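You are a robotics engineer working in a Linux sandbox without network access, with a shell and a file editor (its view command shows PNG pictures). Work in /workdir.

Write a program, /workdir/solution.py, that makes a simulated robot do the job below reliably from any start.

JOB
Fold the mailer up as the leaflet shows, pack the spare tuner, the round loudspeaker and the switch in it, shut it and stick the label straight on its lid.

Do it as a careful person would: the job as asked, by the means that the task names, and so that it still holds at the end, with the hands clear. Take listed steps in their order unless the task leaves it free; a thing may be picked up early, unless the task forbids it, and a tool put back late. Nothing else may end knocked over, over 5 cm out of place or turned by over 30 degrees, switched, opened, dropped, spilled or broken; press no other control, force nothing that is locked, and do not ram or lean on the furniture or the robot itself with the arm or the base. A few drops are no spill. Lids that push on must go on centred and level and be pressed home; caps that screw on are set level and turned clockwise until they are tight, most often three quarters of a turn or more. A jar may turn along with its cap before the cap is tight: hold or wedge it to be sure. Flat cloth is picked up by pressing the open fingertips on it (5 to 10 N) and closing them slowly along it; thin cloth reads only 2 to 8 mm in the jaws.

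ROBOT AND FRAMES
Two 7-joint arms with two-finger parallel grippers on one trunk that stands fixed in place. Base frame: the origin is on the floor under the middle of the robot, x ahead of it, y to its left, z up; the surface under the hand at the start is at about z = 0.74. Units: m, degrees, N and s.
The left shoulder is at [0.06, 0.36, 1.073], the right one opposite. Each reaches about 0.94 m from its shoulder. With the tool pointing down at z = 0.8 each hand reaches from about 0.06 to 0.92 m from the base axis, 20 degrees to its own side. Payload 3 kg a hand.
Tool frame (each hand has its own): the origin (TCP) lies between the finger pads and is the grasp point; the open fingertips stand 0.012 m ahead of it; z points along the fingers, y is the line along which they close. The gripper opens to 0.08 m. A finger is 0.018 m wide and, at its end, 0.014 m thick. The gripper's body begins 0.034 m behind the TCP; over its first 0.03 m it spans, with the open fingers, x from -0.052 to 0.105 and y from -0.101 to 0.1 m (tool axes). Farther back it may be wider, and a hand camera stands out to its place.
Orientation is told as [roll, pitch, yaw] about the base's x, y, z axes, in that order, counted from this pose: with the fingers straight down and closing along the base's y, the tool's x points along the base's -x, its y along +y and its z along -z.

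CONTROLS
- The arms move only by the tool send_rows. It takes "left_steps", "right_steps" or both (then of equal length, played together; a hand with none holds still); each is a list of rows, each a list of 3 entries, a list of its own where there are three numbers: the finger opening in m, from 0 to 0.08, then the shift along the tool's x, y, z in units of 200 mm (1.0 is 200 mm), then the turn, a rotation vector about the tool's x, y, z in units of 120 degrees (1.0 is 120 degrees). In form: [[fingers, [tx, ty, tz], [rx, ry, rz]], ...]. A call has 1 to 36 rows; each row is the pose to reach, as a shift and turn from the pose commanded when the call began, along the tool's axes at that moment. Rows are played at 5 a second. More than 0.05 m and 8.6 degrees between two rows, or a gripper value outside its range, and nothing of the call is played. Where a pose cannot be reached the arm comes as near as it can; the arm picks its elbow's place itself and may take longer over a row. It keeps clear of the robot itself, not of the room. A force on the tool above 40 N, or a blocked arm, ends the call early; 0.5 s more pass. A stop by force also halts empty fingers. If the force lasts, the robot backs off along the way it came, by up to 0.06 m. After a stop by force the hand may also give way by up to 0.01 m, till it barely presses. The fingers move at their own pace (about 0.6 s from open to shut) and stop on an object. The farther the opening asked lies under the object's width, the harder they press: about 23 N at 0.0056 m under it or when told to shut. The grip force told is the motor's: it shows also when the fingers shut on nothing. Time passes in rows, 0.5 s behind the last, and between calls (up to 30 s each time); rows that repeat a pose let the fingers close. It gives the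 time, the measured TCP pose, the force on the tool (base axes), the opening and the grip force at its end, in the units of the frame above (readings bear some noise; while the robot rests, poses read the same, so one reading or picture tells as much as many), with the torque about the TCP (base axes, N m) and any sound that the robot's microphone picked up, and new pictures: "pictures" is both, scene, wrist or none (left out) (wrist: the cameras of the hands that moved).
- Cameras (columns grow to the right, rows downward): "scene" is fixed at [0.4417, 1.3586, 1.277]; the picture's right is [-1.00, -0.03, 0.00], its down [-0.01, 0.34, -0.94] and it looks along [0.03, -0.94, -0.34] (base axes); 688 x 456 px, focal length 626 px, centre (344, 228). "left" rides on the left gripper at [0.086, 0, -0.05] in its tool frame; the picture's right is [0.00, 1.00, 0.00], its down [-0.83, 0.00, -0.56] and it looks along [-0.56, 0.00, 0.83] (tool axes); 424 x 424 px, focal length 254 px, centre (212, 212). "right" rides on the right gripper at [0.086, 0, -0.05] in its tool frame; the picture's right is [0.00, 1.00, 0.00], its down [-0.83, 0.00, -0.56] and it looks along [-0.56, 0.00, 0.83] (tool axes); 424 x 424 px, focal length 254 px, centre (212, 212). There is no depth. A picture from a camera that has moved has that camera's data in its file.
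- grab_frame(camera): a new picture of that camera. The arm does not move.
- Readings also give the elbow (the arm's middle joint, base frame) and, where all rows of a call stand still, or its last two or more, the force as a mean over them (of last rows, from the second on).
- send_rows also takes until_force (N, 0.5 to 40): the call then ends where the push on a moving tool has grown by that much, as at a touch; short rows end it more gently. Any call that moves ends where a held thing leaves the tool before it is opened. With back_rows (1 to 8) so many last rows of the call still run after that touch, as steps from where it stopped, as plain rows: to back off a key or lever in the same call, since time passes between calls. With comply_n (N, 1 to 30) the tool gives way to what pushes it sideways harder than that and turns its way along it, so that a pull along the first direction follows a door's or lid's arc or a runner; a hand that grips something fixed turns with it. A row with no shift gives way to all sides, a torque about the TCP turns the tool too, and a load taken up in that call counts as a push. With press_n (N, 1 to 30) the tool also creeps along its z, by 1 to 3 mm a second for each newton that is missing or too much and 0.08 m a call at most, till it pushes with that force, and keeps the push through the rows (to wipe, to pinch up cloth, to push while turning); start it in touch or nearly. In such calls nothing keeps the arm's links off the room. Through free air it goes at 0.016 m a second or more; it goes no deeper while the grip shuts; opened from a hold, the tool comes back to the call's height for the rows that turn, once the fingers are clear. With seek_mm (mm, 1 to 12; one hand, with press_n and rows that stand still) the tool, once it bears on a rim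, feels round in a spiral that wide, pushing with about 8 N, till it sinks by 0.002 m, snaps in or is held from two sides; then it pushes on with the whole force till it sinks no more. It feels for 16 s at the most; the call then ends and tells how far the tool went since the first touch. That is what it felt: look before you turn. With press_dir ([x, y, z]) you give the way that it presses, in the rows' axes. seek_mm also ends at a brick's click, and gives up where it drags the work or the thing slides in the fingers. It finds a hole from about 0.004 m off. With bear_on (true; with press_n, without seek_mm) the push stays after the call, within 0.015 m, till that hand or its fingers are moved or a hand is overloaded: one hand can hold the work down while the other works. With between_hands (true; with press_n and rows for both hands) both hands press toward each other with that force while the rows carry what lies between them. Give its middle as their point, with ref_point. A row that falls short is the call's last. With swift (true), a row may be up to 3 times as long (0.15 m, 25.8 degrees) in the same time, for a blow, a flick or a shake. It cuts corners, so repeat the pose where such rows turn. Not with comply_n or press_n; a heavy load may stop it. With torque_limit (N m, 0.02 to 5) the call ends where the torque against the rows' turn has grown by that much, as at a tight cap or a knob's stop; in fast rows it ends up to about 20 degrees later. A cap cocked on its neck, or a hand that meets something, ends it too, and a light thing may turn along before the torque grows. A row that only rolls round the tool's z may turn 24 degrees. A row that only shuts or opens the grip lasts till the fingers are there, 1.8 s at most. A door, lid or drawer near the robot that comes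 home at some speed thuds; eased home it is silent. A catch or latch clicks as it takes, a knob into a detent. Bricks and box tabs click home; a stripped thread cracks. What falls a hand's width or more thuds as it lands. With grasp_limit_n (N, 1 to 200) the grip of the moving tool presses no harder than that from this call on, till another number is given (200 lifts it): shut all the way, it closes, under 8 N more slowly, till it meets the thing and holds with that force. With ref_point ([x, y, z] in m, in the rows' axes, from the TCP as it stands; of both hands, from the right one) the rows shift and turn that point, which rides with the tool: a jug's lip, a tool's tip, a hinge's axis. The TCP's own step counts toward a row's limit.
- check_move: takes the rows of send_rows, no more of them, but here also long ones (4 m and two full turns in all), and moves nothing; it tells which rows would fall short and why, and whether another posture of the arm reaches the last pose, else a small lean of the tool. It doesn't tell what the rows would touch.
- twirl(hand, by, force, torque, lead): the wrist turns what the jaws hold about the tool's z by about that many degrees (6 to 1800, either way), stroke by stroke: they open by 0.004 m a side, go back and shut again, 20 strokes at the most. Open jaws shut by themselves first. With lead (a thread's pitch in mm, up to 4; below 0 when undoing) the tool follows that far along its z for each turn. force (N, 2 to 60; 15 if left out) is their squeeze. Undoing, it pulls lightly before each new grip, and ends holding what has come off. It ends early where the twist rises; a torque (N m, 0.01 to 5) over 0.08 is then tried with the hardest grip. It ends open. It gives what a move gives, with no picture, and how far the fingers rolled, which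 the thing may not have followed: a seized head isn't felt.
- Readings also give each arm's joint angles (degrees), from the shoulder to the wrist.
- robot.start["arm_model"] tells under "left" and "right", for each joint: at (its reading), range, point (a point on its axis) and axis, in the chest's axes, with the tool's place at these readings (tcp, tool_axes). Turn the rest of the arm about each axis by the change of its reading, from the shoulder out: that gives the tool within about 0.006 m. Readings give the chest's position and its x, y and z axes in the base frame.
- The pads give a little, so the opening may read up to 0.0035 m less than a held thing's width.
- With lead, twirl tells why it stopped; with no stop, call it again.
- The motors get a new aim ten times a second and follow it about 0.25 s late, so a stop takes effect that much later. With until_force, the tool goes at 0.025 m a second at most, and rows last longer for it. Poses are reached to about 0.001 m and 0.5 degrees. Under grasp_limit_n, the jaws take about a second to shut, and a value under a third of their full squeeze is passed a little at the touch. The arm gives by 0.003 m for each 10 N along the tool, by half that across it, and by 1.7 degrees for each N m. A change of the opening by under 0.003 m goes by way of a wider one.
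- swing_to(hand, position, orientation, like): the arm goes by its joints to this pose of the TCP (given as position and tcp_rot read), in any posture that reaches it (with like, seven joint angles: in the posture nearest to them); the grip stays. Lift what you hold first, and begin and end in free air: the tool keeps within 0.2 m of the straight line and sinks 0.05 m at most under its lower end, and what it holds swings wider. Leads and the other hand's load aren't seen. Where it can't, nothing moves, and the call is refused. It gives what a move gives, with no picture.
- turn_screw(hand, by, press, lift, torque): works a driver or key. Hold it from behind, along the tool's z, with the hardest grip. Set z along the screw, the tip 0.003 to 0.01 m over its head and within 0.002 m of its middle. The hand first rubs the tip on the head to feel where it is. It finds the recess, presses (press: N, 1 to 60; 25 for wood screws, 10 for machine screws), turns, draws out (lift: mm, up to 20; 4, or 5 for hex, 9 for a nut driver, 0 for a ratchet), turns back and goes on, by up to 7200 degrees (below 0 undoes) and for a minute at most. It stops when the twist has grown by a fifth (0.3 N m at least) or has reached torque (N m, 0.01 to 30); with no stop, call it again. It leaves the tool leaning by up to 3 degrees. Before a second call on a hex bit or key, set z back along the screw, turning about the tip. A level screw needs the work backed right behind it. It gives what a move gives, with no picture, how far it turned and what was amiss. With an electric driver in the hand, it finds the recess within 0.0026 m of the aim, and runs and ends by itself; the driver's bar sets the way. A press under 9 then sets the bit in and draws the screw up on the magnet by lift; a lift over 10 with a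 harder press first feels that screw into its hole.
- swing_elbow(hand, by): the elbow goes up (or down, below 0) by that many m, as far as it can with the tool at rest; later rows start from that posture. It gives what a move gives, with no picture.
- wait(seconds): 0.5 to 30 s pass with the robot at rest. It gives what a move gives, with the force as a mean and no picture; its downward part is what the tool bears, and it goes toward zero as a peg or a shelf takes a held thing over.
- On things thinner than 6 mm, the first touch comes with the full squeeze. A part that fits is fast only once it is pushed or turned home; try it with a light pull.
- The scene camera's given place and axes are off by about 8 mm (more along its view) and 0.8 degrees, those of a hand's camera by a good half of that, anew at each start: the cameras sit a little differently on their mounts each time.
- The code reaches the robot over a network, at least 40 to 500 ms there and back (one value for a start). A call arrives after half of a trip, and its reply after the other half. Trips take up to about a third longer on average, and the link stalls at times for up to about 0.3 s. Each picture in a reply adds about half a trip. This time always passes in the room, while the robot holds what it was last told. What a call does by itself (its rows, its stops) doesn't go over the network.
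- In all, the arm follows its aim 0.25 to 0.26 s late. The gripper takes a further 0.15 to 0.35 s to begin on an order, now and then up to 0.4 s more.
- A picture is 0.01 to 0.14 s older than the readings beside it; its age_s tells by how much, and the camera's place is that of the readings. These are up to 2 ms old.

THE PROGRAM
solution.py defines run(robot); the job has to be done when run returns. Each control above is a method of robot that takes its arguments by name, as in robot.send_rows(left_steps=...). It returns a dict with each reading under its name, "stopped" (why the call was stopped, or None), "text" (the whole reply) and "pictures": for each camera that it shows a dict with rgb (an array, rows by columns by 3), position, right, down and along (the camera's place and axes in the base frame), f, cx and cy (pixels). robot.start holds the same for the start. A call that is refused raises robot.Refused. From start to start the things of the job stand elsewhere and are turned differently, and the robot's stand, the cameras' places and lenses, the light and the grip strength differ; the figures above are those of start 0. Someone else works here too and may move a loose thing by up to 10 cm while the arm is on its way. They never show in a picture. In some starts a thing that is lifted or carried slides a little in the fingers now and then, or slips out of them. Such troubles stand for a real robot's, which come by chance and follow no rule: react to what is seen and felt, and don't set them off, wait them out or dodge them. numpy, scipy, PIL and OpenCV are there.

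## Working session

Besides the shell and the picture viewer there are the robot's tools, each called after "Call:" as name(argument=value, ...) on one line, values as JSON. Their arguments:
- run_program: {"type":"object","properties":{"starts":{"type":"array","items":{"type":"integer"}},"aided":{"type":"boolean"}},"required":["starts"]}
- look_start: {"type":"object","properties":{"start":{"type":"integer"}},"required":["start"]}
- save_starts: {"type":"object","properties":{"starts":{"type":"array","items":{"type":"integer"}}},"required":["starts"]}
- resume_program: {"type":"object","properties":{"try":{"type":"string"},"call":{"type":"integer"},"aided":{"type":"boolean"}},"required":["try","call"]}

Start 0 reads:
clock: 0.0
left_position: [0.5423, 0.3891, 0.9927]
left_tcp_rot: [0.0, 0.0, 0.0]
left_ft_force: [0.4, 0.3, 0.4]
left_moment: [0.01, 0.03, -0.03]
left_gripper_width: 0.0802
left_gripper_force: 0.0
left_joint angles: [-3.1, -5.0, -0.4, 136.9, 0.0, 48.1, -3.4]
left_elbow: [0.1107, 0.3611, 1.3943]
right_position: [0.4081, -0.0454, 1.046]
right_tcp_rot: [0.0, 0.0, 0.0]
right_ft_force: [-0.1, 0.2, -0.2]
right_moment: [-0.01, -0.01, 0.04]
right_gripper_width: 0.0799
right_gripper_force: 0.1
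right_joint angles: [36.2, -11.8, 5.8, 135.7, 1.4, 56.0, 41.0]
right_elbow: [0.0656, -0.3432, 1.399]
chest position: [-0.0001, 0.0001, 1.0731]
chest axes: [[1.0, 0.0, 0.0], [0.0, 1.0, 0.0], [0.0, 0.0, 1.0]]
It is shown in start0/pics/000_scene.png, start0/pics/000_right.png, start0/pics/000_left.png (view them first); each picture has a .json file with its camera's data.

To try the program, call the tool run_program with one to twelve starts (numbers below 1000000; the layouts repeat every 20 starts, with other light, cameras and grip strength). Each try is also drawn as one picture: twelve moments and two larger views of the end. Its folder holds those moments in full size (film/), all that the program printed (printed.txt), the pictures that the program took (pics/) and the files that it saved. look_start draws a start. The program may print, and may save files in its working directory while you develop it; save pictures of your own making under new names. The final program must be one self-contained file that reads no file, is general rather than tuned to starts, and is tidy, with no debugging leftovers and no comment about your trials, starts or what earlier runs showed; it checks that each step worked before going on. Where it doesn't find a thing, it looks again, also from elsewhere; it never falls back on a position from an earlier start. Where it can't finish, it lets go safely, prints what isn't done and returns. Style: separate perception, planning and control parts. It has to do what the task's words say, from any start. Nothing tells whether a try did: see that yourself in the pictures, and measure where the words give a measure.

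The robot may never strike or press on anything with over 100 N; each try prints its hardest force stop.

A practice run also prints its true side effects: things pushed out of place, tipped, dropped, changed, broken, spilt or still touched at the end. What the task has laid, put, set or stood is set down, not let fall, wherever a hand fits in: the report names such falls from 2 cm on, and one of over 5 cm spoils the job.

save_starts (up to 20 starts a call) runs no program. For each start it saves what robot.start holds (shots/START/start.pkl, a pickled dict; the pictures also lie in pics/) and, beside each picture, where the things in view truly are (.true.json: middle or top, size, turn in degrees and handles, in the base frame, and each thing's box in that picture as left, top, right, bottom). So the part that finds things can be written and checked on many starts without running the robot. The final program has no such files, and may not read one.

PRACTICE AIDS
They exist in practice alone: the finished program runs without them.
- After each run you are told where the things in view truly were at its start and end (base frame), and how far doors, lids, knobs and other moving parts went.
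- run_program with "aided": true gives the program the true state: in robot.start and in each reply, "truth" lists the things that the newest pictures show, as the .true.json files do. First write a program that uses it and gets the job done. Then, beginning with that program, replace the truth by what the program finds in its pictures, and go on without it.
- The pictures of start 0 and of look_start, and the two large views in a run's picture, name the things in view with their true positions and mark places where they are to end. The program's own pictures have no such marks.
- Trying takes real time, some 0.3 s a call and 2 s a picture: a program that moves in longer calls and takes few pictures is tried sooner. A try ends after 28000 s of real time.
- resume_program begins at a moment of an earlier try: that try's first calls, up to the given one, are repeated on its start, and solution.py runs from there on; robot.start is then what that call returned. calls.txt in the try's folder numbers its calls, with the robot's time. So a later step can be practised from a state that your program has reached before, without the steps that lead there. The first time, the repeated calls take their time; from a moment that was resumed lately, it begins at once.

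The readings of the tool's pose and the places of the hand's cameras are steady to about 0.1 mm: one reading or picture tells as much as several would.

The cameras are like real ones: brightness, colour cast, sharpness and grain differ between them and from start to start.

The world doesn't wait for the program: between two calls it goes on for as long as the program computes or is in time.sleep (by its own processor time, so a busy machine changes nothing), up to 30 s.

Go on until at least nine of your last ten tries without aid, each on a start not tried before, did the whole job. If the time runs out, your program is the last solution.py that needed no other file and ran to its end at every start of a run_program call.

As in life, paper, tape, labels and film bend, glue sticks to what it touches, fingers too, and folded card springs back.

```bash
cd /workdir; ls -laR . | head -50; cat start0/pics/*.json; nproc; free -g; python3 -V
```

```text
.:
total 16
drwxr-xr-x  4 agent agent 4096 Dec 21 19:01 .
drwxr-xr-x 22 root  root  4096 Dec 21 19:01 ..
drwxr-xr-x  2 agent agent 4096 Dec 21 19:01 pics
drwxr-xr-x  3 agent agent 4096 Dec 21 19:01 start0

./pics:
total 8
drwxr-xr-x 2 agent agent 4096 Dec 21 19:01 .
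drwxr-xr-x 4 agent agent 4096 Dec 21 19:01 ..

./start0:
total 12
drwxr-xr-x 3 agent agent 4096 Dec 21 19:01 .
drwxr-xr-x 4 agent agent 4096 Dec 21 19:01 ..
drwxr-xr-x 2 agent agent 4096 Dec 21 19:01 pics

./start0/pics:
total 920
drwxr-xr-x 2 agent agent   4096 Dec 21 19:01 .
drwxr-xr-x 3 agent agent   4096 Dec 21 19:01 ..
-rw-r--r-- 1 agent agent    193 Jan  1  1970 000_left.json
-rw-r--r-- 1 agent agent 215651 Jan  1  1970 000_left.png
-rw-r--r-- 1 agent agent    196 Jan  1  1970 000_right.json
-rw-r--r-- 1 agent agent 268102 Jan  1  1970 000_right.png
-rw-r--r-- 1 agent agent    198 Jan  1  1970 000_scene.json
-rw-r--r-- 1 agent agent 433395 Jan  1  1970 000_scene.png
{"position": [0.4562, 0.389, 1.0424], "right": [0.0008, 1.0, 0.0009], "down": [0.8264, -0.0011, 0.5632], "along": [0.5632, 0.0003, -0.8264], "f": 254.5, "cx": 212.0, "cy": 212.0, "age_s": 0.03}{"position": [0.3219, -0.0456, 1.0957], "right": [0.0004, 1.0, 0.0007], "down": [0.8262, -0.0009, 0.5635], "along": [0.5635, 0.0004, -0.8262], "f": 254.5, "cx": 212.0, "cy": 212.0, "age_s": 0.033}{"position": [0.4417, 1.3586, 1.277], "right": [-0.9995, -0.0313, 0.0], "down": [-0.0106, 0.3404, -0.9402], "along": [0.0294, -0.9398, -0.3406], "f": 626.4, "cx": 344.0, "cy": 228.0, "age_s": 0.017}2
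               total        used        free      shared  buff/cache   available
Mem:               3           0           3           0           0           3
Swap:              0           0           0
Python 3.13.15
```

View /workdir/start0/pics/000_scene.png

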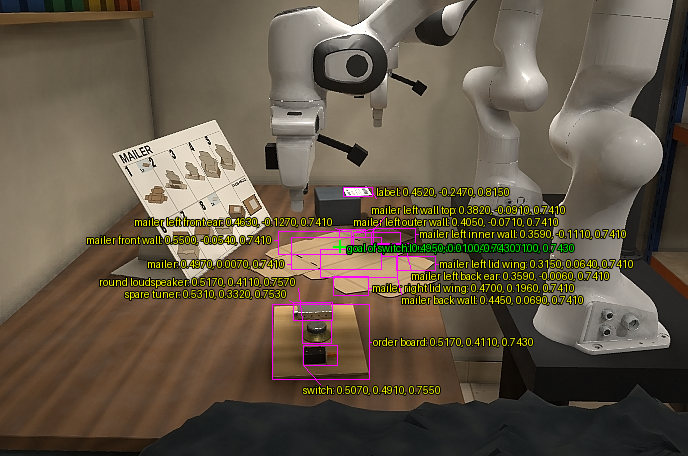

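View /workdir/start0/pics/000_right.png

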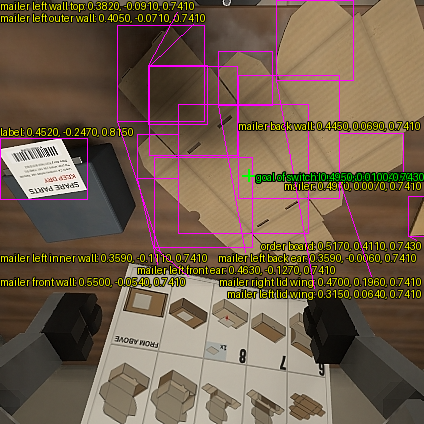

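View /workdir/start0/pics/000_left.png

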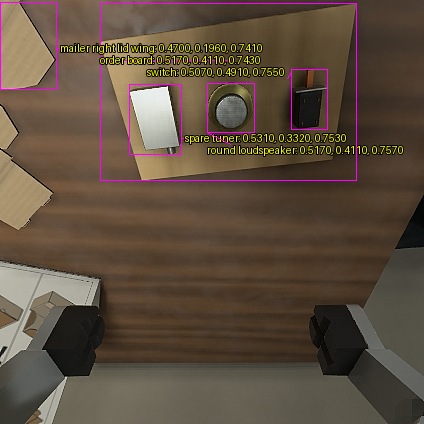

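Call:
save_starts(starts=[0,1,2,3,4,5,6,7,8,9,10,11,12,13,14,15,16,17,18,19])

```text
shots/0: start.pkl, pics/000_scene.true.json, pics/000_right.true.json, pics/000_left.true.json
shots/1: start.pkl, pics/000_scene.true.json, pics/000_right.true.json, pics/000_left.true.json
shots/2: start.pkl, pics/000_scene.true.json, pics/000_right.true.json, pics/000_left.true.json
shots/3: start.pkl, pics/000_scene.true.json, pics/000_right.true.json, pics/000_left.true.json
shots/4: start.pkl, pics/000_scene.true.json, pics/000_right.true.json, pics/000_left.true.json
shots/5: start.pkl, pics/000_scene.true.json, pics/000_right.true.json, pics/000_left.true.json
shots/6: start.pkl, pics/000_scene.true.json, pics/000_right.true.json, pics/000_left.true.json
shots/7: start.pkl, pics/000_scene.true.json, pics/000_right.true.json, pics/000_left.true.json
shots/8: start.pkl, pics/000_scene.true.json, pics/000_right.true.json, pics/000_left.true.json
shots/9: start.pkl, pics/000_scene.true.json, pics/000_right.true.json, pics/000_left.true.json
shots/10: start.pkl, pics/000_scene.true.json, pics/000_right.true.json, pics/000_left.true.json
shots/11: start.pkl, pics/000_scene.true.json, pics/000_right.true.json, pics/000_left.true.json
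shots/12: start.pkl, pics/000_scene.true.json, pics/000_right.true.json, pics/000_left.true.json
shots/13: start.pkl, pics/000_scene.true.json, pics/000_right.true.json, pics/000_left.true.json
shots/14: start.pkl, pics/000_scene.true.json, pics/000_right.true.json, pics/000_left.true.json
shots/15: start.pkl, pics/000_scene.true.json, pics/000_right.true.json, pics/000_left.true.json
shots/16: start.pkl, pics/000_scene.true.json, pics/000_right.true.json, pics/000_left.true.json
shots/17: start.pkl, pics/000_scene.true.json, pics/000_right.true.json, pics/000_left.true.json
shots/18: start.pkl, pics/000_scene.true.json, pics/000_right.true.json, pics/000_left.true.json
shots/19: start.pkl, pics/000_scene.true.json, pics/000_right.true.json, pics/000_left.true.json
```

```bash
cd /workdir; ls shots/0 shots/0/pics; cat shots/0/pics/000_scene.true.json; echo; python3 -c "
import pickle
s=pickle.load(open('shots/0/start.pkl','rb'))
for k,v in s.items():
    if k!='pictures': print(k,':',v)
    else:
        for c in v: print(c,{a:(b if a!='rgb' else b.shape) for a,b in v[c].items()})
"; pip list 2>/dev/null
```

```text
shots/0:
pics
start.pkl

shots/0/pics:
000_left.json
000_left.png
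000_left.true.json
000_right.json
000_right.png
000_right.true.json
000_scene.json
000_scene.png
000_scene.true.json
{"time_s": 0.0, "things": [{"name": "mailer", "centre": [0.497, 0.007, 0.741], "size": [0.186, 0.107, 0.003], "yaw": 40.0, "tilt": 0, "foot_top_z": [0.74, 0.743], "box": [291, 237, 381, 269]}, {"name": "spare tuner", "centre": [0.531, 0.332, 0.753], "size": [0.04, 0.071, 0.015], "yaw": -83.0, "tilt": 0, "foot_top_z": [0.746, 0.761], "box": [293, 302, 332, 320]}, {"name": "mailer inside", "top": [0.495, 0.01, 0.743], "size": [0.142, 0.08], "yaw": 40.0}, {"name": "round loudspeaker", "centre": [0.517, 0.411, 0.757], "size": [0.05, 0.05, 0.022], "yaw": -173.0, "tilt": 0, "foot_top_z": [0.746, 0.768], "box": [302, 320, 331, 343]}, {"name": "switch", "centre": [0.507, 0.491, 0.755], "size": [0.054, 0.03, 0.019], "yaw": -173.0, "tilt": 0, "foot_top_z": [0.746, 0.765], "box": [303, 345, 337, 365]}, {"name": "label", "centre": [0.452, -0.247, 0.815], "size": [0.08, 0.066, 0.0], "yaw": -80.0, "tilt": 0, "foot_top_z": [0.815, 0.816], "box": [343, 187, 372, 196]}, {"name": "order board", "centre": [0.517, 0.411, 0.743], "size": [0.15, 0.24, 0.006], "yaw": -173.0, "tilt": 0, "foot_top_z": [0.74, 0.746], "box": [272, 304, 369, 379]}, {"name": "mailer left outer wall", "centre": [0.405, -0.071, 0.741], "moves": "turns", "axis": [-0.65, 0.76, 0.0], "pivot": [0.426, -0.053, 0.741], "now": -0.0, "shut_open": [90.0, 0.0], "box": [353, 232, 400, 249]}, {"name": "mailer left wall top", "centre": [0.382, -0.091, 0.741], "moves": "turns", "axis": [-0.65, 0.76, 0.0], "pivot": [0.384, -0.089, 0.741], "now": 0.0, "shut_open": [90.0, 0.0], "box": [371, 232, 400, 244]}, {"name": "mailer left back ear", "centre": [0.359, -0.006, 0.741], "handles": [[0.348, -0.02, 0.741]], "moves": "turns",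 "axis": [-0.65, 0.76, 0.0], "pivot": [0.376, 0.011, 0.741], "now": 0.0, "shut_open": [90.0, 0.0], "box": [382, 245, 407, 256]}, {"name": "mailer left inner wall", "centre": [0.359, -0.111, 0.741], "handles": [[0.344, -0.123, 0.741]], "moves": "turns", "axis": [-0.65, 0.76, 0.0], "pivot": [0.379, -0.093, 0.741], "now": 0.0, "shut_open": [90.0, 0.0], "box": [373, 228, 415, 243]}, {"name": "mailer left front ear", "centre": [0.463, -0.127, 0.741], "handles": [[0.446, -0.136, 0.741]], "moves": "turns", "axis": [-0.65, 0.76, 0.0], "pivot": [0.482, -0.113, 0.741], "now": -0.0, "shut_open": [90.0, 0.0], "box": [339, 229, 365, 237]}, {"name": "mailer right lid wing", "centre": [0.47, 0.196, 0.741], "handles": [[0.477, 0.216, 0.741]], "moves": "turns", "axis": [0.65, -0.76, 0.0], "pivot": [0.457, 0.181, 0.741], "now": 0.0, "shut_open": [90.0, 0.0], "box": [333, 276, 368, 295]}, {"name": "mailer back wall", "centre": [0.445, 0.069, 0.741], "moves": "turns", "axis": [0.76, 0.65, 0.0], "pivot": [0.463, 0.048, 0.741], "now": -0.0, "shut_open": [90.0, 0.0], "box": [320, 249, 397, 277]}, {"name": "mailer front wall", "centre": [0.55, -0.054, 0.741], "moves": "turns", "axis": [-0.76, -0.65, 0.0], "pivot": [0.532, -0.034, 0.741], "now": 0.0, "shut_open": [90.0, 0.0], "box": [278, 231, 351, 254]}, {"name": "mailer left lid wing", "centre": [0.315, 0.064, 0.741], "handles": [[0.294, 0.061, 0.741]], "moves": "turns", "axis": [-0.65, 0.76, 0.0], "pivot": [0.332, 0.075, 0.741], "now": 0.0, "shut_open": [90.0, 0.0], "box": [396, 256, 435, 270]}]}
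stopped : None
text : clock: 0.0
left_position: [0.5423, 0.3891, 0.9927]
left_tcp_rot: [0.0, 0.0, 0.0]
left_ft_force: [0.4, 0.3, 0.4]
left_moment: [0.01, 0.03, -0.03]
left_gripper_width: 0.0802
left_gripper_force: 0.0
left_joint angles: [-3.1, -5.0, -0.4, 136.9, 0.0, 48.1, -3.4]
left_elbow: [0.1107, 0.3611, 1.3943]
right_position: [0.4081, -0.0454, 1.046]
right_tcp_rot: [0.0, 0.0, 0.0]
right_ft_force: [-0.1, 0.2, -0.2]
right_moment: [-0.01, -0.01, 0.04]
right_gripper_width: 0.0799
right_gripper_force: 0.1
right_joint angles: [36.2, -11.8, 5.8, 135.7, 1.4, 56.0, 41.0]
right_elbow: [0.0656, -0.3432, 1.399]
chest position: [-0.0001, 0.0001, 1.0731]
chest axes: [[1.0, 0.0, 0.0], [0.0, 1.0, 0.0], [0.0, 0.0, 1.0]]
clock : 0.0
left_position : [0.5423, 0.3891, 0.9927]
left_tcp_rot : [0.0, 0.0, 0.0]
left_ft_force : [0.4, 0.3, 0.4]
left_moment : [0.01, 0.03, -0.03]
left_gripper_width : 0.0802
left_gripper_force : 0.0
left_joint angles : [-3.1, -5.0, -0.4, 136.9, 0.0, 48.1, -3.4]
left_elbow : [0.1107, 0.3611, 1.3943]
right_position : [0.4081, -0.0454, 1.046]
right_tcp_rot : [0.0, 0.0, 0.0]
right_ft_force : [-0.1, 0.2, -0.2]
right_moment : [-0.01, -0.01, 0.04]
right_gripper_width : 0.0799
right_gripper_force : 0.1
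right_joint angles : [36.2, -11.8, 5.8, 135.7, 1.4, 56.0, 41.0]
right_elbow : [0.0656, -0.3432, 1.399]
chest position : [-0.0001, 0.0001, 1.0731]
chest axes : [[1.0, 0.0, 0.0], [0.0, 1.0, 0.0], [0.0, 0.0, 1.0]]
scene {'position': array([0.4417, 1.3586, 1.277 ]), 'right': array([-0.9995, -0.0313,  0.    ]), 'down': array([-0.0106,  0.3404, -0.9402]), 'along': array([ 0.0294, -0.9398, -0.3406]), 'f': 626.4, 'cx': 344.0, 'cy': 228.0, 'age_s': 0.017, 'rgb': (456, 688, 3)}
right {'position': array([ 0.3219, -0.0456,  1.0957]), 'right': array([4.e-04, 1.e+00, 7.e-04]), 'down': array([ 0.8262, -0.0009,  0.5635]), 'along': array([ 5.635e-01,  4.000e-04, -8.262e-01]), 'f': 254.5, 'cx': 212.0, 'cy': 212.0, 'age_s': 0.033, 'rgb': (424, 424, 3)}
left {'position': array([0.4562, 0.389 , 1.0424]), 'right': array([8.e-04, 1.e+00, 9.e-04]), 'down': array([ 0.8264, -0.0011,  0.5632]), 'along': array([ 5.632e-01,  3.000e-04, -8.264e-01]), 'f': 254.5, 'cx': 212.0, 'cy': 212.0, 'age_s': 0.03, 'rgb': (424, 424, 3)}
arm_model : {'left': {'at': [-3.06, -5.03, -0.4, 136.94, -0.05, 48.09, -3.43], 'range': [[-164.0, 164.0], [-99.0, 99.0], [-164.0, 164.0], [6.0, 174.0], [-164.0, 164.0], [-33.0, 179.0], [-209.0, 119.0]], 'point': [[0.06, 0.36, 0.0], [0.06, 0.36, 0.0], [0.0323, 0.3585, 0.3148], [0.1144, 0.3635, 0.322], [0.4546, 0.384, 0.1269], [0.4546, 0.384, 0.1269], [0.5425, 0.3892, 0.0199]], 'axis': [[0.0, 0.0, -1.0], [-0.0535, 0.9986, 0.0], [0.0875, 0.0047, -0.9962], [-0.0604, 0.9982, -0.0006], [-0.7428, -0.0446, 0.668], [-0.0599, 0.9982, 0.0], [0.0001, 0.0, 1.0]], 'slides': [False, False, False, False, False, False, False], 'tcp': [0.5425, 0.3892, -0.0801], 'tool_axes': [[-1.0, 0.0001, 0.0001], [0.0001, 1.0, 0.0], [-0.0001, 0.0, -1.0]]}, 'right': {'at': [36.17, -11.8, 5.76, 135.72, 1.42, 56.03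, 41.01], 'range': [[-164.0, 164.0], [-99.0, 99.0], [-164.0, 164.0], [6.0, 174.0], [-164.0, 164.0], [-33.0, 179.0], [-209.0, 119.0]], 'point': [[0.06, -0.36, 0.0], [0.06, -0.36, 0.0], [0.0078, -0.3981, 0.3093], [0.0678, -0.344, 0.3261], [0.3416, -0.1033, 0.1799], [0.3416, -0.1033, 0.1799], [0.408, -0.0455, 0.073]], 'axis': [[0.0, 0.0, 1.0], [-0.5901, 0.8073, 0.0], [-0.1651, -0.1207, 0.9789], [-0.6664, 0.7453, -0.0205], [0.6258, 0.5442, -0.5588], [-0.6562, 0.7546, 0.0], [0.0001, 0.0, -1.0]], 'slides': [False, False, False, False, False, False, False], 'tcp': [0.408, -0.0455, -0.027], 'tool_axes': [[-1.0, -0.0001, -0.0001], [-0.0001, 1.0, 0.0], [0.0001, 0.0, -1.0]]}}
```

```bash
cd /workdir; mkdir -p dev view; cat > dev/summ.py <<'E'
import json,pickle,glob
for s in range(20):
    T={}
    for c in ['scene','left','right']:
        for t in json.load(open(f'shots/{s}/pics/000_{c}.true.json'))['things']:
            T[t['name']]=t
    st=pickle.load(open(f'shots/{s}/start.pkl','rb'))
    print('==',s,st['left_position'],st['right_position'],st['chest position'],st['scene']['position'], st['left']['f'])
    for n,t in T.items():
        if 'moves' in t: continue
        print('   ',n,t.get('centre',t.get('top')),t['size'],t['yaw'],t.get('foot_top_z'))
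E
python3 dev/summ.py
python3 -c "
from PIL import Image
import pickle
ims=[Image.fromarray(pickle.load(open(f'shots/{s}/start.pkl','rb'))['scene']['rgb']) for s in range(20)]
for k in range(0,20,6):
    W=Image.new('RGB',(688*2,456*3))
    for i,im in enumerate(ims[k:k+6]): W.paste(im,((i%2)*688,(i//2)*456))
    W.save(f'view/scenes{k}.png')
"
```

```text
Traceback (most recent call last):
  File "/workdir/dev/summ.py", line 8, in <module>
    print('==',s,st['left_position'],st['right_position'],st['chest position'],st['scene']['position'], st['left']['f'])
                                                                               ~~^^^^^^^^^
KeyError: 'scene'
Traceback (most recent call last):
  File "<string>", line 4, in <module>
    ims=[Image.fromarray(pickle.load(open(f'shots/{s}/start.pkl','rb'))['scene']['rgb']) for s in range(20)]
                         ~~~~~~~~~~~~~~~~~~~~~~~~~~~~~~~~~~~~~~~~~~~~~~^^^^^^^^^
KeyError: 'scene'
```

```bash
cd /workdir; sed -i "s/st\['scene'\]/st['pictures']['scene']/; s/st\['left'\]/st['pictures']['left']/" dev/summ.py; python3 dev/summ.py
python3 -c "
from PIL import Image
import pickle
ims=[Image.fromarray(pickle.load(open(f'shots/{s}/start.pkl','rb'))['pictures']['scene']['rgb']) for s in range(20)]
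for k in range(0,20,6):
    W=Image.new('RGB',(688*2,456*3))
    for i,im in enumerate(ims[k:k+6]): W.paste(im,((i%2)*688,(i//2)*456))
    W.save(f'view/scenes{k}.png')
"
```

```text
== 0 [0.5423, 0.3891, 0.9927] [0.4081, -0.0454, 1.046] [-0.0001, 0.0001, 1.0731] [0.4417 1.3586 1.277 ] 254.5
    mailer [0.497, 0.007, 0.741] [0.186, 0.107, 0.003] 40.0 [0.74, 0.743]
    spare tuner [0.531, 0.332, 0.753] [0.04, 0.071, 0.015] -83.0 [0.746, 0.761]
    mailer inside [0.495, 0.01, 0.743] [0.142, 0.08] 40.0 None
    round loudspeaker [0.517, 0.411, 0.757] [0.05, 0.05, 0.022] -173.0 [0.746, 0.768]
    switch [0.507, 0.491, 0.755] [0.054, 0.03, 0.019] -173.0 [0.746, 0.765]
    label [0.452, -0.247, 0.815] [0.08, 0.066, 0.0] -80.0 [0.815, 0.816]
    order board [0.517, 0.411, 0.743] [0.15, 0.24, 0.006] -173.0 [0.74, 0.746]
== 1 [0.5468, 0.405, 1.0695] [0.5822, -0.1576, 1.0191] [0.0001, -0.0001, 1.0729] [-0.0743  1.0936  1.2698] 254.5
    mailer [0.544, -0.058, 0.741] [0.186, 0.107, 0.003] 39.0 [0.74, 0.743]
    spare tuner [0.648, 0.411, 0.753] [0.04, 0.071, 0.015] 26.0 [0.746, 0.761]
    mailer inside [0.542, -0.055, 0.743] [0.142, 0.08] 39.0 None
    round loudspeaker [0.578, 0.372, 0.757] [0.05, 0.05, 0.022] -64.0 [0.746, 0.768]
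    switch [0.507, 0.337, 0.755] [0.054, 0.03, 0.019] -64.0 [0.746, 0.765]
    label [0.497, -0.402, 0.815] [0.08, 0.066, 0.0] -76.0 [0.815, 0.816]
    mailer leaflet [0.833, -0.058, 0.873] [0.42, 0.193, 0.265] -95.0 [0.74, 1.005]
    order board [0.578, 0.372, 0.743] [0.15, 0.24, 0.006] -64.0 [0.74, 0.746]
== 2 [0.4384, 0.3634, 1.0261] [0.5476, -0.1279, 1.078] [0.0001, -0.0, 1.0731] [0.034  0.0513 1.7776] 254.5
    mailer [0.314, -0.048, 0.741] [0.186, 0.107, 0.003] -85.0 [0.74, 0.743]
    spare tuner [0.418, 0.311, 0.753] [0.04, 0.071, 0.015] -145.0 [0.746, 0.761]
    mailer inside [0.318, -0.048, 0.743] [0.142, 0.08] -85.0 None
    round loudspeaker [0.481, 0.36, 0.757] [0.05, 0.05, 0.022] 125.0 [0.746, 0.768]
    switch [0.546, 0.406, 0.755] [0.054, 0.03, 0.019] 125.0 [0.746, 0.765]
    label [0.317, -0.341, 0.815] [0.08, 0.066, 0.0] -92.0 [0.815, 0.816]
    order board [0.481, 0.36, 0.743] [0.15, 0.24, 0.006] 125.0 [0.74, 0.746]
    mailer leaflet [0.733, -0.134, 0.873] [0.42, 0.193, 0.265] -92.0 [0.74, 1.005]
== 3 [0.5497, 0.2894, 0.9868] [0.5364, -0.181, 1.0163] [0.0002, 0.0, 1.0728] [0.3372 0.8945 1.1334] 254.5
    mailer [0.407, -0.033, 0.742] [0.186, 0.107, 0.003] -119.0 [0.74, 0.743]
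    spare tuner [0.458, 0.212, 0.753] [0.04, 0.071, 0.015] -71.0 [0.746, 0.761]
    mailer inside [0.411, -0.035, 0.743] [0.142, 0.08] -119.0 None
    round loudspeaker [0.429, 0.287, 0.757] [0.05, 0.05, 0.022] -161.0 [0.746, 0.768]
    switch [0.402, 0.362, 0.755] [0.054, 0.03, 0.019] -161.0 [0.746, 0.765]
    label [0.396, -0.409, 0.815] [0.08, 0.066, 0.0] -117.0 [0.815, 0.816]
    order board [0.429, 0.287, 0.743] [0.15, 0.24, 0.006] -161.0 [0.74, 0.746]
    mailer leaflet [0.768, -0.146, 0.873] [0.42, 0.193, 0.265] -99.0 [0.74, 1.005]
== 4 [0.3476, 0.4089, 1.0673] [0.5631, -0.0056, 0.9772] [0.0, -0.0, 1.073] [-0.0885  0.0139  1.4903] 254.5
    mailer [0.338, 0.045, 0.741] [0.186, 0.107, 0.003] -97.0 [0.74, 0.743]
    spare tuner [0.459, 0.368, 0.753] [0.04, 0.071, 0.015] -51.0 [0.746, 0.761]
    mailer inside [0.342, 0.045, 0.743] [0.142, 0.08] -97.0 None
    round loudspeaker [0.406, 0.428, 0.757] [0.05, 0.05, 0.022] -141.0 [0.746, 0.768]
    switch [0.355, 0.49, 0.755] [0.054, 0.03, 0.019] -141.0 [0.746, 0.765]
    label [0.335, -0.245, 0.815] [0.08, 0.066, 0.0] -109.0 [0.815, 0.816]
    mailer leaflet [0.736, 0.159, 0.873] [0.42, 0.193, 0.265] -77.0 [0.74, 1.005]
    order board [0.406, 0.428, 0.743] [0.15, 0.24, 0.006] -141.0 [0.74, 0.746]
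== 5 [0.5637, 0.263, 1.074] [0.6409, -0.2592, 1.0262] [-0.0001, 0.0, 1.073] [0.1901 0.7737 1.1431] 254.5
    mailer [0.461, -0.034, 0.741] [0.186, 0.107, 0.003] -64.0 [0.74, 0.743]
    spare tuner [0.737, 0.243, 0.753] [0.04, 0.071, 0.015] -43.0 [0.746, 0.761]
    mailer inside [0.464, -0.033, 0.743] [0.142, 0.08] -64.0 None
    round loudspeaker [0.675, 0.293, 0.757] [0.05, 0.05, 0.022] -133.0 [0.746, 0.768]
    switch [0.616, 0.347, 0.755] [0.054, 0.03, 0.019] -133.0 [0.746, 0.765]
    label [0.522, -0.422, 0.815] [0.08, 0.066, 0.0] -99.0 [0.815, 0.816]
    label feeder [0.571, -0.429, 0.777] [0.12, 0.118, 0.075] -99.0 [0.74, 0.815]
    mailer leaflet [0.881, -0.11, 0.873] [0.42, 0.193, 0.265] -99.0 [0.74, 1.005]
    order board [0.675, 0.293, 0.743] [0.15, 0.24, 0.006] -133.0 [0.74, 0.746]
== 6 [0.5391, 0.2735, 1.0098] [0.6109, -0.2205, 1.0622] [0.0001, 0.0001, 1.0731] [0.0176 0.7473 1.1557] 254.5
    mailer [0.381, -0.037, 0.741] [0.186, 0.107, 0.003] -117.0 [0.74, 0.743]
    spare tuner [0.29, 0.207, 0.753] [0.04, 0.071, 0.015] -135.0 [0.746, 0.761]
    mailer inside [0.384, -0.039, 0.743] [0.142, 0.08] -117.0 None
    round loudspeaker [0.344, 0.266, 0.757] [0.05, 0.05, 0.022] 135.0 [0.746, 0.768]
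    switch [0.4, 0.323, 0.755] [0.054, 0.03, 0.019] 135.0 [0.746, 0.765]
    label [0.424, -0.388, 0.815] [0.08, 0.066, 0.0] -81.0 [0.815, 0.816]
    mailer leaflet [0.733, -0.047, 0.873] [0.42, 0.193, 0.265] -79.0 [0.74, 1.005]
    order board [0.344, 0.266, 0.743] [0.15, 0.24, 0.006] 135.0 [0.74, 0.746]
    label feeder [0.474, -0.38, 0.777] [0.12, 0.118, 0.075] -81.0 [0.74, 0.815]
== 7 [0.5257, 0.2994, 1.0327] [0.498, -0.1484, 1.076] [-0.0001, -0.0002, 1.0733] [0.3534 0.8008 1.201 ] 254.5
    mailer [0.538, -0.096, 0.741] [0.186, 0.107, 0.003] 34.0 [0.74, 0.743]
    spare tuner [0.58, 0.326, 0.753] [0.04, 0.071, 0.015] 166.0 [0.746, 0.761]
    mailer inside [0.536, -0.093, 0.743] [0.142, 0.08] 34.0 None
    round loudspeaker [0.659, 0.311, 0.757] [0.05, 0.05, 0.022] 76.0 [0.746, 0.768]
    switch [0.737, 0.292, 0.755] [0.054, 0.03, 0.019] 76.0 [0.746, 0.765]
    label [0.454, -0.414, 0.815] [0.08, 0.066, 0.0] -114.0 [0.815, 0.816]
    order board [0.659, 0.311, 0.743] [0.15, 0.24, 0.006] 76.0 [0.74, 0.746]
== 8 [0.628, 0.2839, 1.0628] [0.4821, -0.192, 0.9872] [0.0001, -0.0001, 1.0731] [0.0328 0.7289 1.1045] 254.5
    mailer [0.352, -0.083, 0.741] [0.186, 0.107, 0.003] -62.0 [0.74, 0.743]
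    spare tuner [0.314, 0.198, 0.753] [0.04, 0.071, 0.015] -169.0 [0.746, 0.761]
    mailer inside [0.356, -0.082, 0.743] [0.142, 0.08] -62.0 None
    round loudspeaker [0.392, 0.218, 0.757] [0.05, 0.05, 0.022] 101.0 [0.746, 0.768]
    switch [0.47, 0.233, 0.755] [0.054, 0.03, 0.019] 101.0 [0.746, 0.765]
    label [0.439, -0.483, 0.815] [0.08, 0.066, 0.0] -73.0 [0.815, 0.816]
== 9 [0.4646, 0.4149, 1.0547] [0.5487, -0.0146, 1.0665] [0.0001, -0.0, 1.0731] [0.0417 1.2525 1.3128] 254.5
    mailer [0.345, 0.073, 0.741] [0.186, 0.107, 0.003] -83.0 [0.74, 0.743]
    spare tuner [0.432, 0.495, 0.753] [0.04, 0.071, 0.015] 65.0 [0.746, 0.761]
    mailer inside [0.349, 0.073, 0.743] [0.142, 0.08] -83.0 None
    round loudspeaker [0.402, 0.42, 0.757] [0.05, 0.05, 0.022] -25.0 [0.746, 0.768]
    switch [0.369, 0.347, 0.755] [0.054, 0.03, 0.019] -25.0 [0.746, 0.765]
    label [0.432, -0.363, 0.815] [0.08, 0.066, 0.0] -104.0 [0.815, 0.816]
    order board [0.402, 0.42, 0.743] [0.15, 0.24, 0.006] -25.0 [0.74, 0.746]
    mailer leaflet [0.783, -0.049, 0.873] [0.42, 0.193, 0.265] -97.0 [0.74, 1.005]
== 10 [0.5981, 0.1714, 1.0491] [0.5705, -0.276, 0.9913] [-0.0002, -0.0, 1.0733] [0.3027 0.8006 1.1568] 254.5
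    mailer [0.482, -0.186, 0.741] [0.186, 0.107, 0.003] -10.0 [0.74, 0.743]
    spare tuner [0.616, 0.339, 0.753] [0.04, 0.071, 0.015] 98.0 [0.746, 0.761]
    mailer inside [0.482, -0.182, 0.743] [0.142, 0.08] -10.0 None
    round loudspeaker [0.631, 0.26, 0.757] [0.05, 0.05, 0.022] 8.0 [0.746, 0.768]
    switch [0.643, 0.181, 0.755] [0.054, 0.03, 0.019] 8.0 [0.746, 0.765]
    label [0.456, -0.449, 0.815] [0.08, 0.066, 0.0] -75.0 [0.815, 0.816]
    label feeder [0.504, -0.437, 0.777] [0.12, 0.118, 0.075] -75.0 [0.74, 0.815]
    order board [0.631, 0.26, 0.743] [0.15, 0.24, 0.006] 8.0 [0.74, 0.746]
== 11 [0.4511, 0.4158, 1.0543] [0.536, 0.0305, 1.0468] [0.0, -0.0, 1.0728] [0.0534 0.9518 1.0541] 254.5
    mailer [0.476, 0.173, 0.741] [0.186, 0.107, 0.003] -80.0 [0.74, 0.743]
    spare tuner [0.786, 0.52, 0.753] [0.04, 0.071, 0.015] 16.0 [0.746, 0.761]
    mailer inside [0.48, 0.174, 0.743] [0.142, 0.08] -80.0 None
    round loudspeaker [0.71, 0.493, 0.757] [0.05, 0.05, 0.022] -74.0 [0.746, 0.768]
    switch [0.634, 0.469, 0.755] [0.054, 0.03, 0.019] -74.0 [0.746, 0.765]
    label [0.557, -0.14, 0.815] [0.08, 0.066, 0.0] -122.0 [0.815, 0.816]
    label feeder [0.599, -0.167, 0.777] [0.12, 0.118, 0.075] -122.0 [0.74, 0.815]
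== 12 [0.5144, 0.4329, 1.0312] [0.4831, -0.046, 0.9926] [0.0, 0.0002, 1.073] [-0.0375  0.87    1.1284] 254.5
    mailer [0.318, -0.031, 0.741] [0.186, 0.107, 0.003] -105.0 [0.74, 0.743]
    spare tuner [0.32, 0.278, 0.753] [0.04, 0.071, 0.015] -85.0 [0.746, 0.761]
    mailer inside [0.321, -0.032, 0.743] [0.142, 0.08] -105.0 None
    round loudspeaker [0.308, 0.358, 0.757] [0.05, 0.05, 0.022] -175.0 [0.746, 0.768]
    switch [0.299, 0.437, 0.755] [0.054, 0.03, 0.019] -175.0 [0.746, 0.765]
    mailer leaflet [0.735, 0.023, 0.873] [0.42, 0.193, 0.265] -82.0 [0.74, 1.005]
== 13 [0.5163, 0.3017, 1.0337] [0.5144, -0.1322, 1.0536] [0.0001, 0.0002, 1.073] [0.0408 1.1105 1.1988] 254.5
    mailer [0.425, -0.06, 0.741] [0.186, 0.107, 0.003] -32.0 [0.74, 0.743]
    spare tuner [0.539, 0.335, 0.753] [0.04, 0.071, 0.015] 172.0 [0.746, 0.761]
    mailer inside [0.427, -0.057, 0.743] [0.142, 0.08] -32.0 None
    round loudspeaker [0.619, 0.328, 0.757] [0.05, 0.05, 0.022] 82.0 [0.746, 0.768]
    switch [0.698, 0.318, 0.755] [0.054, 0.03, 0.019] 82.0 [0.746, 0.765]
    label [0.48, -0.377, 0.815] [0.08, 0.066, 0.0] -61.0 [0.815, 0.816]
    order board [0.619, 0.328, 0.743] [0.15, 0.24, 0.006] 82.0 [0.74, 0.746]
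== 14 [0.6232, 0.3026, 0.9797] [0.5003, -0.248, 1.0193] [-0.0, 0.0, 1.073] [-0.1047  0.9446  1.3792] 254.5
    mailer [0.49, -0.104, 0.741] [0.186, 0.107, 0.003] -76.0 [0.74, 0.743]
    spare tuner [0.509, 0.231, 0.753] [0.04, 0.071, 0.015] -127.0 [0.746, 0.761]
    mailer inside [0.493, -0.103, 0.743] [0.142, 0.08] -76.0 None
    round loudspeaker [0.553, 0.298, 0.757] [0.05, 0.05, 0.022] 143.0 [0.746, 0.768]
    switch [0.6, 0.362, 0.755] [0.054, 0.03, 0.019] 143.0 [0.746, 0.765]
    label [0.54, -0.46, 0.815] [0.08, 0.066, 0.0] -65.0 [0.815, 0.816]
    order board [0.553, 0.298, 0.743] [0.15, 0.24, 0.006] 143.0 [0.74, 0.746]
    label feeder [0.585, -0.439, 0.777] [0.12, 0.118, 0.075] -65.0 [0.74, 0.815]
== 15 [0.4545, 0.2868, 1.008] [0.4823, -0.0525, 1.014] [0.0001, 0.0001, 1.0732] [0.1548 0.905  1.1405] 254.5
    mailer [0.513, 0.024, 0.742] [0.186, 0.107, 0.003] 177.0 [0.74, 0.743]
    spare tuner [0.656, 0.347, 0.753] [0.04, 0.071, 0.015] -70.0 [0.746, 0.761]
    mailer inside [0.512, 0.02, 0.743] [0.142, 0.08] 177.0 None
    round loudspeaker [0.625, 0.421, 0.757] [0.05, 0.05, 0.022] -160.0 [0.746, 0.768]
    switch [0.598, 0.496, 0.755] [0.054, 0.03, 0.019] -160.0 [0.746, 0.765]
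    label [0.486, -0.401, 0.815] [0.08, 0.066, 0.0] -60.0 [0.815, 0.816]
== 16 [0.5204, 0.262, 1.0853] [0.5217, -0.1399, 1.0523] [-0.0001, -0.0001, 1.0729] [0.1613 1.1656 1.2573] 254.5
    mailer [0.436, -0.097, 0.741] [0.186, 0.107, 0.003] -15.0 [0.74, 0.743]
    spare tuner [0.423, 0.311, 0.753] [0.04, 0.071, 0.015] -158.0 [0.746, 0.761]
    mailer inside [0.437, -0.093, 0.743] [0.142, 0.08] -15.0 None
    round loudspeaker [0.495, 0.346, 0.757] [0.05, 0.05, 0.022] 112.0 [0.746, 0.768]
    switch [0.569, 0.377, 0.755] [0.054, 0.03, 0.019] 112.0 [0.746, 0.765]
    label [0.436, -0.42, 0.815] [0.08, 0.066, 0.0] -99.0 [0.815, 0.816]
    order board [0.495, 0.346, 0.743] [0.15, 0.24, 0.006] 112.0 [0.74, 0.746]
== 17 [0.5444, 0.3589, 1.0509] [0.577, -0.1231, 1.0498] [-0.0001, 0.0001, 1.0729] [0.1248 1.2036 1.4386] 254.5
    mailer [0.504, -0.006, 0.741] [0.186, 0.107, 0.003] 58.0 [0.74, 0.743]
    spare tuner [0.444, 0.332, 0.753] [0.04, 0.071, 0.015] -115.0 [0.746, 0.761]
    mailer inside [0.5, -0.004, 0.743] [0.142, 0.08] 58.0 None
    round loudspeaker [0.474, 0.406, 0.757] [0.05, 0.05, 0.022] 155.0 [0.746, 0.768]
    switch [0.508, 0.479, 0.755] [0.054, 0.03, 0.019] 155.0 [0.746, 0.765]
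    label [0.366, -0.391, 0.815] [0.08, 0.066, 0.0] -97.0 [0.815, 0.816]
    mailer leaflet [0.769, -0.082, 0.873] [0.42, 0.193, 0.265] -102.0 [0.74, 1.005]
    order board [0.474, 0.406, 0.743] [0.15, 0.24, 0.006] 155.0 [0.74, 0.746]
== 18 [0.4114, 0.3734, 1.0435] [0.5092, -0.0842, 1.0295] [0.0001, -0.0001, 1.0729] [-0.2051  1.0857  1.3441] 254.5
    mailer [0.438, 0.041, 0.741] [0.186, 0.107, 0.003] -98.0 [0.74, 0.743]
    spare tuner [0.67, 0.503, 0.753] [0.04, 0.071, 0.015] 65.0 [0.746, 0.761]
    mailer inside [0.442, 0.041, 0.743] [0.142, 0.08] -98.0 None
    round loudspeaker [0.641, 0.428, 0.757] [0.05, 0.05, 0.022] -25.0 [0.746, 0.768]
    switch [0.608, 0.355, 0.755] [0.054, 0.03, 0.019] -25.0 [0.746, 0.765]
    label [0.537, -0.276, 0.815] [0.08, 0.066, 0.0] -89.0 [0.815, 0.816]
    label feeder [0.587, -0.276, 0.777] [0.12, 0.118, 0.075] -89.0 [0.74, 0.815]
== 19 [0.3991, 0.3307, 1.0227] [0.4076, -0.0503, 1.0683] [0.0001, 0.0001, 1.0731] [-0.7926  1.7422  1.6217] 254.5
    mailer [0.451, -0.002, 0.741] [0.186, 0.107, 0.003] -99.0 [0.74, 0.743]
    spare tuner [0.591, 0.322, 0.753] [0.04, 0.071, 0.015] -76.0 [0.746, 0.761]
    mailer inside [0.455, -0.002, 0.743] [0.142, 0.08] -99.0 None
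    round loudspeaker [0.567, 0.399, 0.757] [0.05, 0.05, 0.022] -166.0 [0.746, 0.768]
    switch [0.547, 0.476, 0.755] [0.054, 0.03, 0.019] -166.0 [0.746, 0.765]
    label [0.42, -0.33, 0.815] [0.08, 0.066, 0.0] -113.0 [0.815, 0.816]
    order board [0.567, 0.399, 0.743] [0.15, 0.24, 0.006] -166.0 [0.74, 0.746]
```

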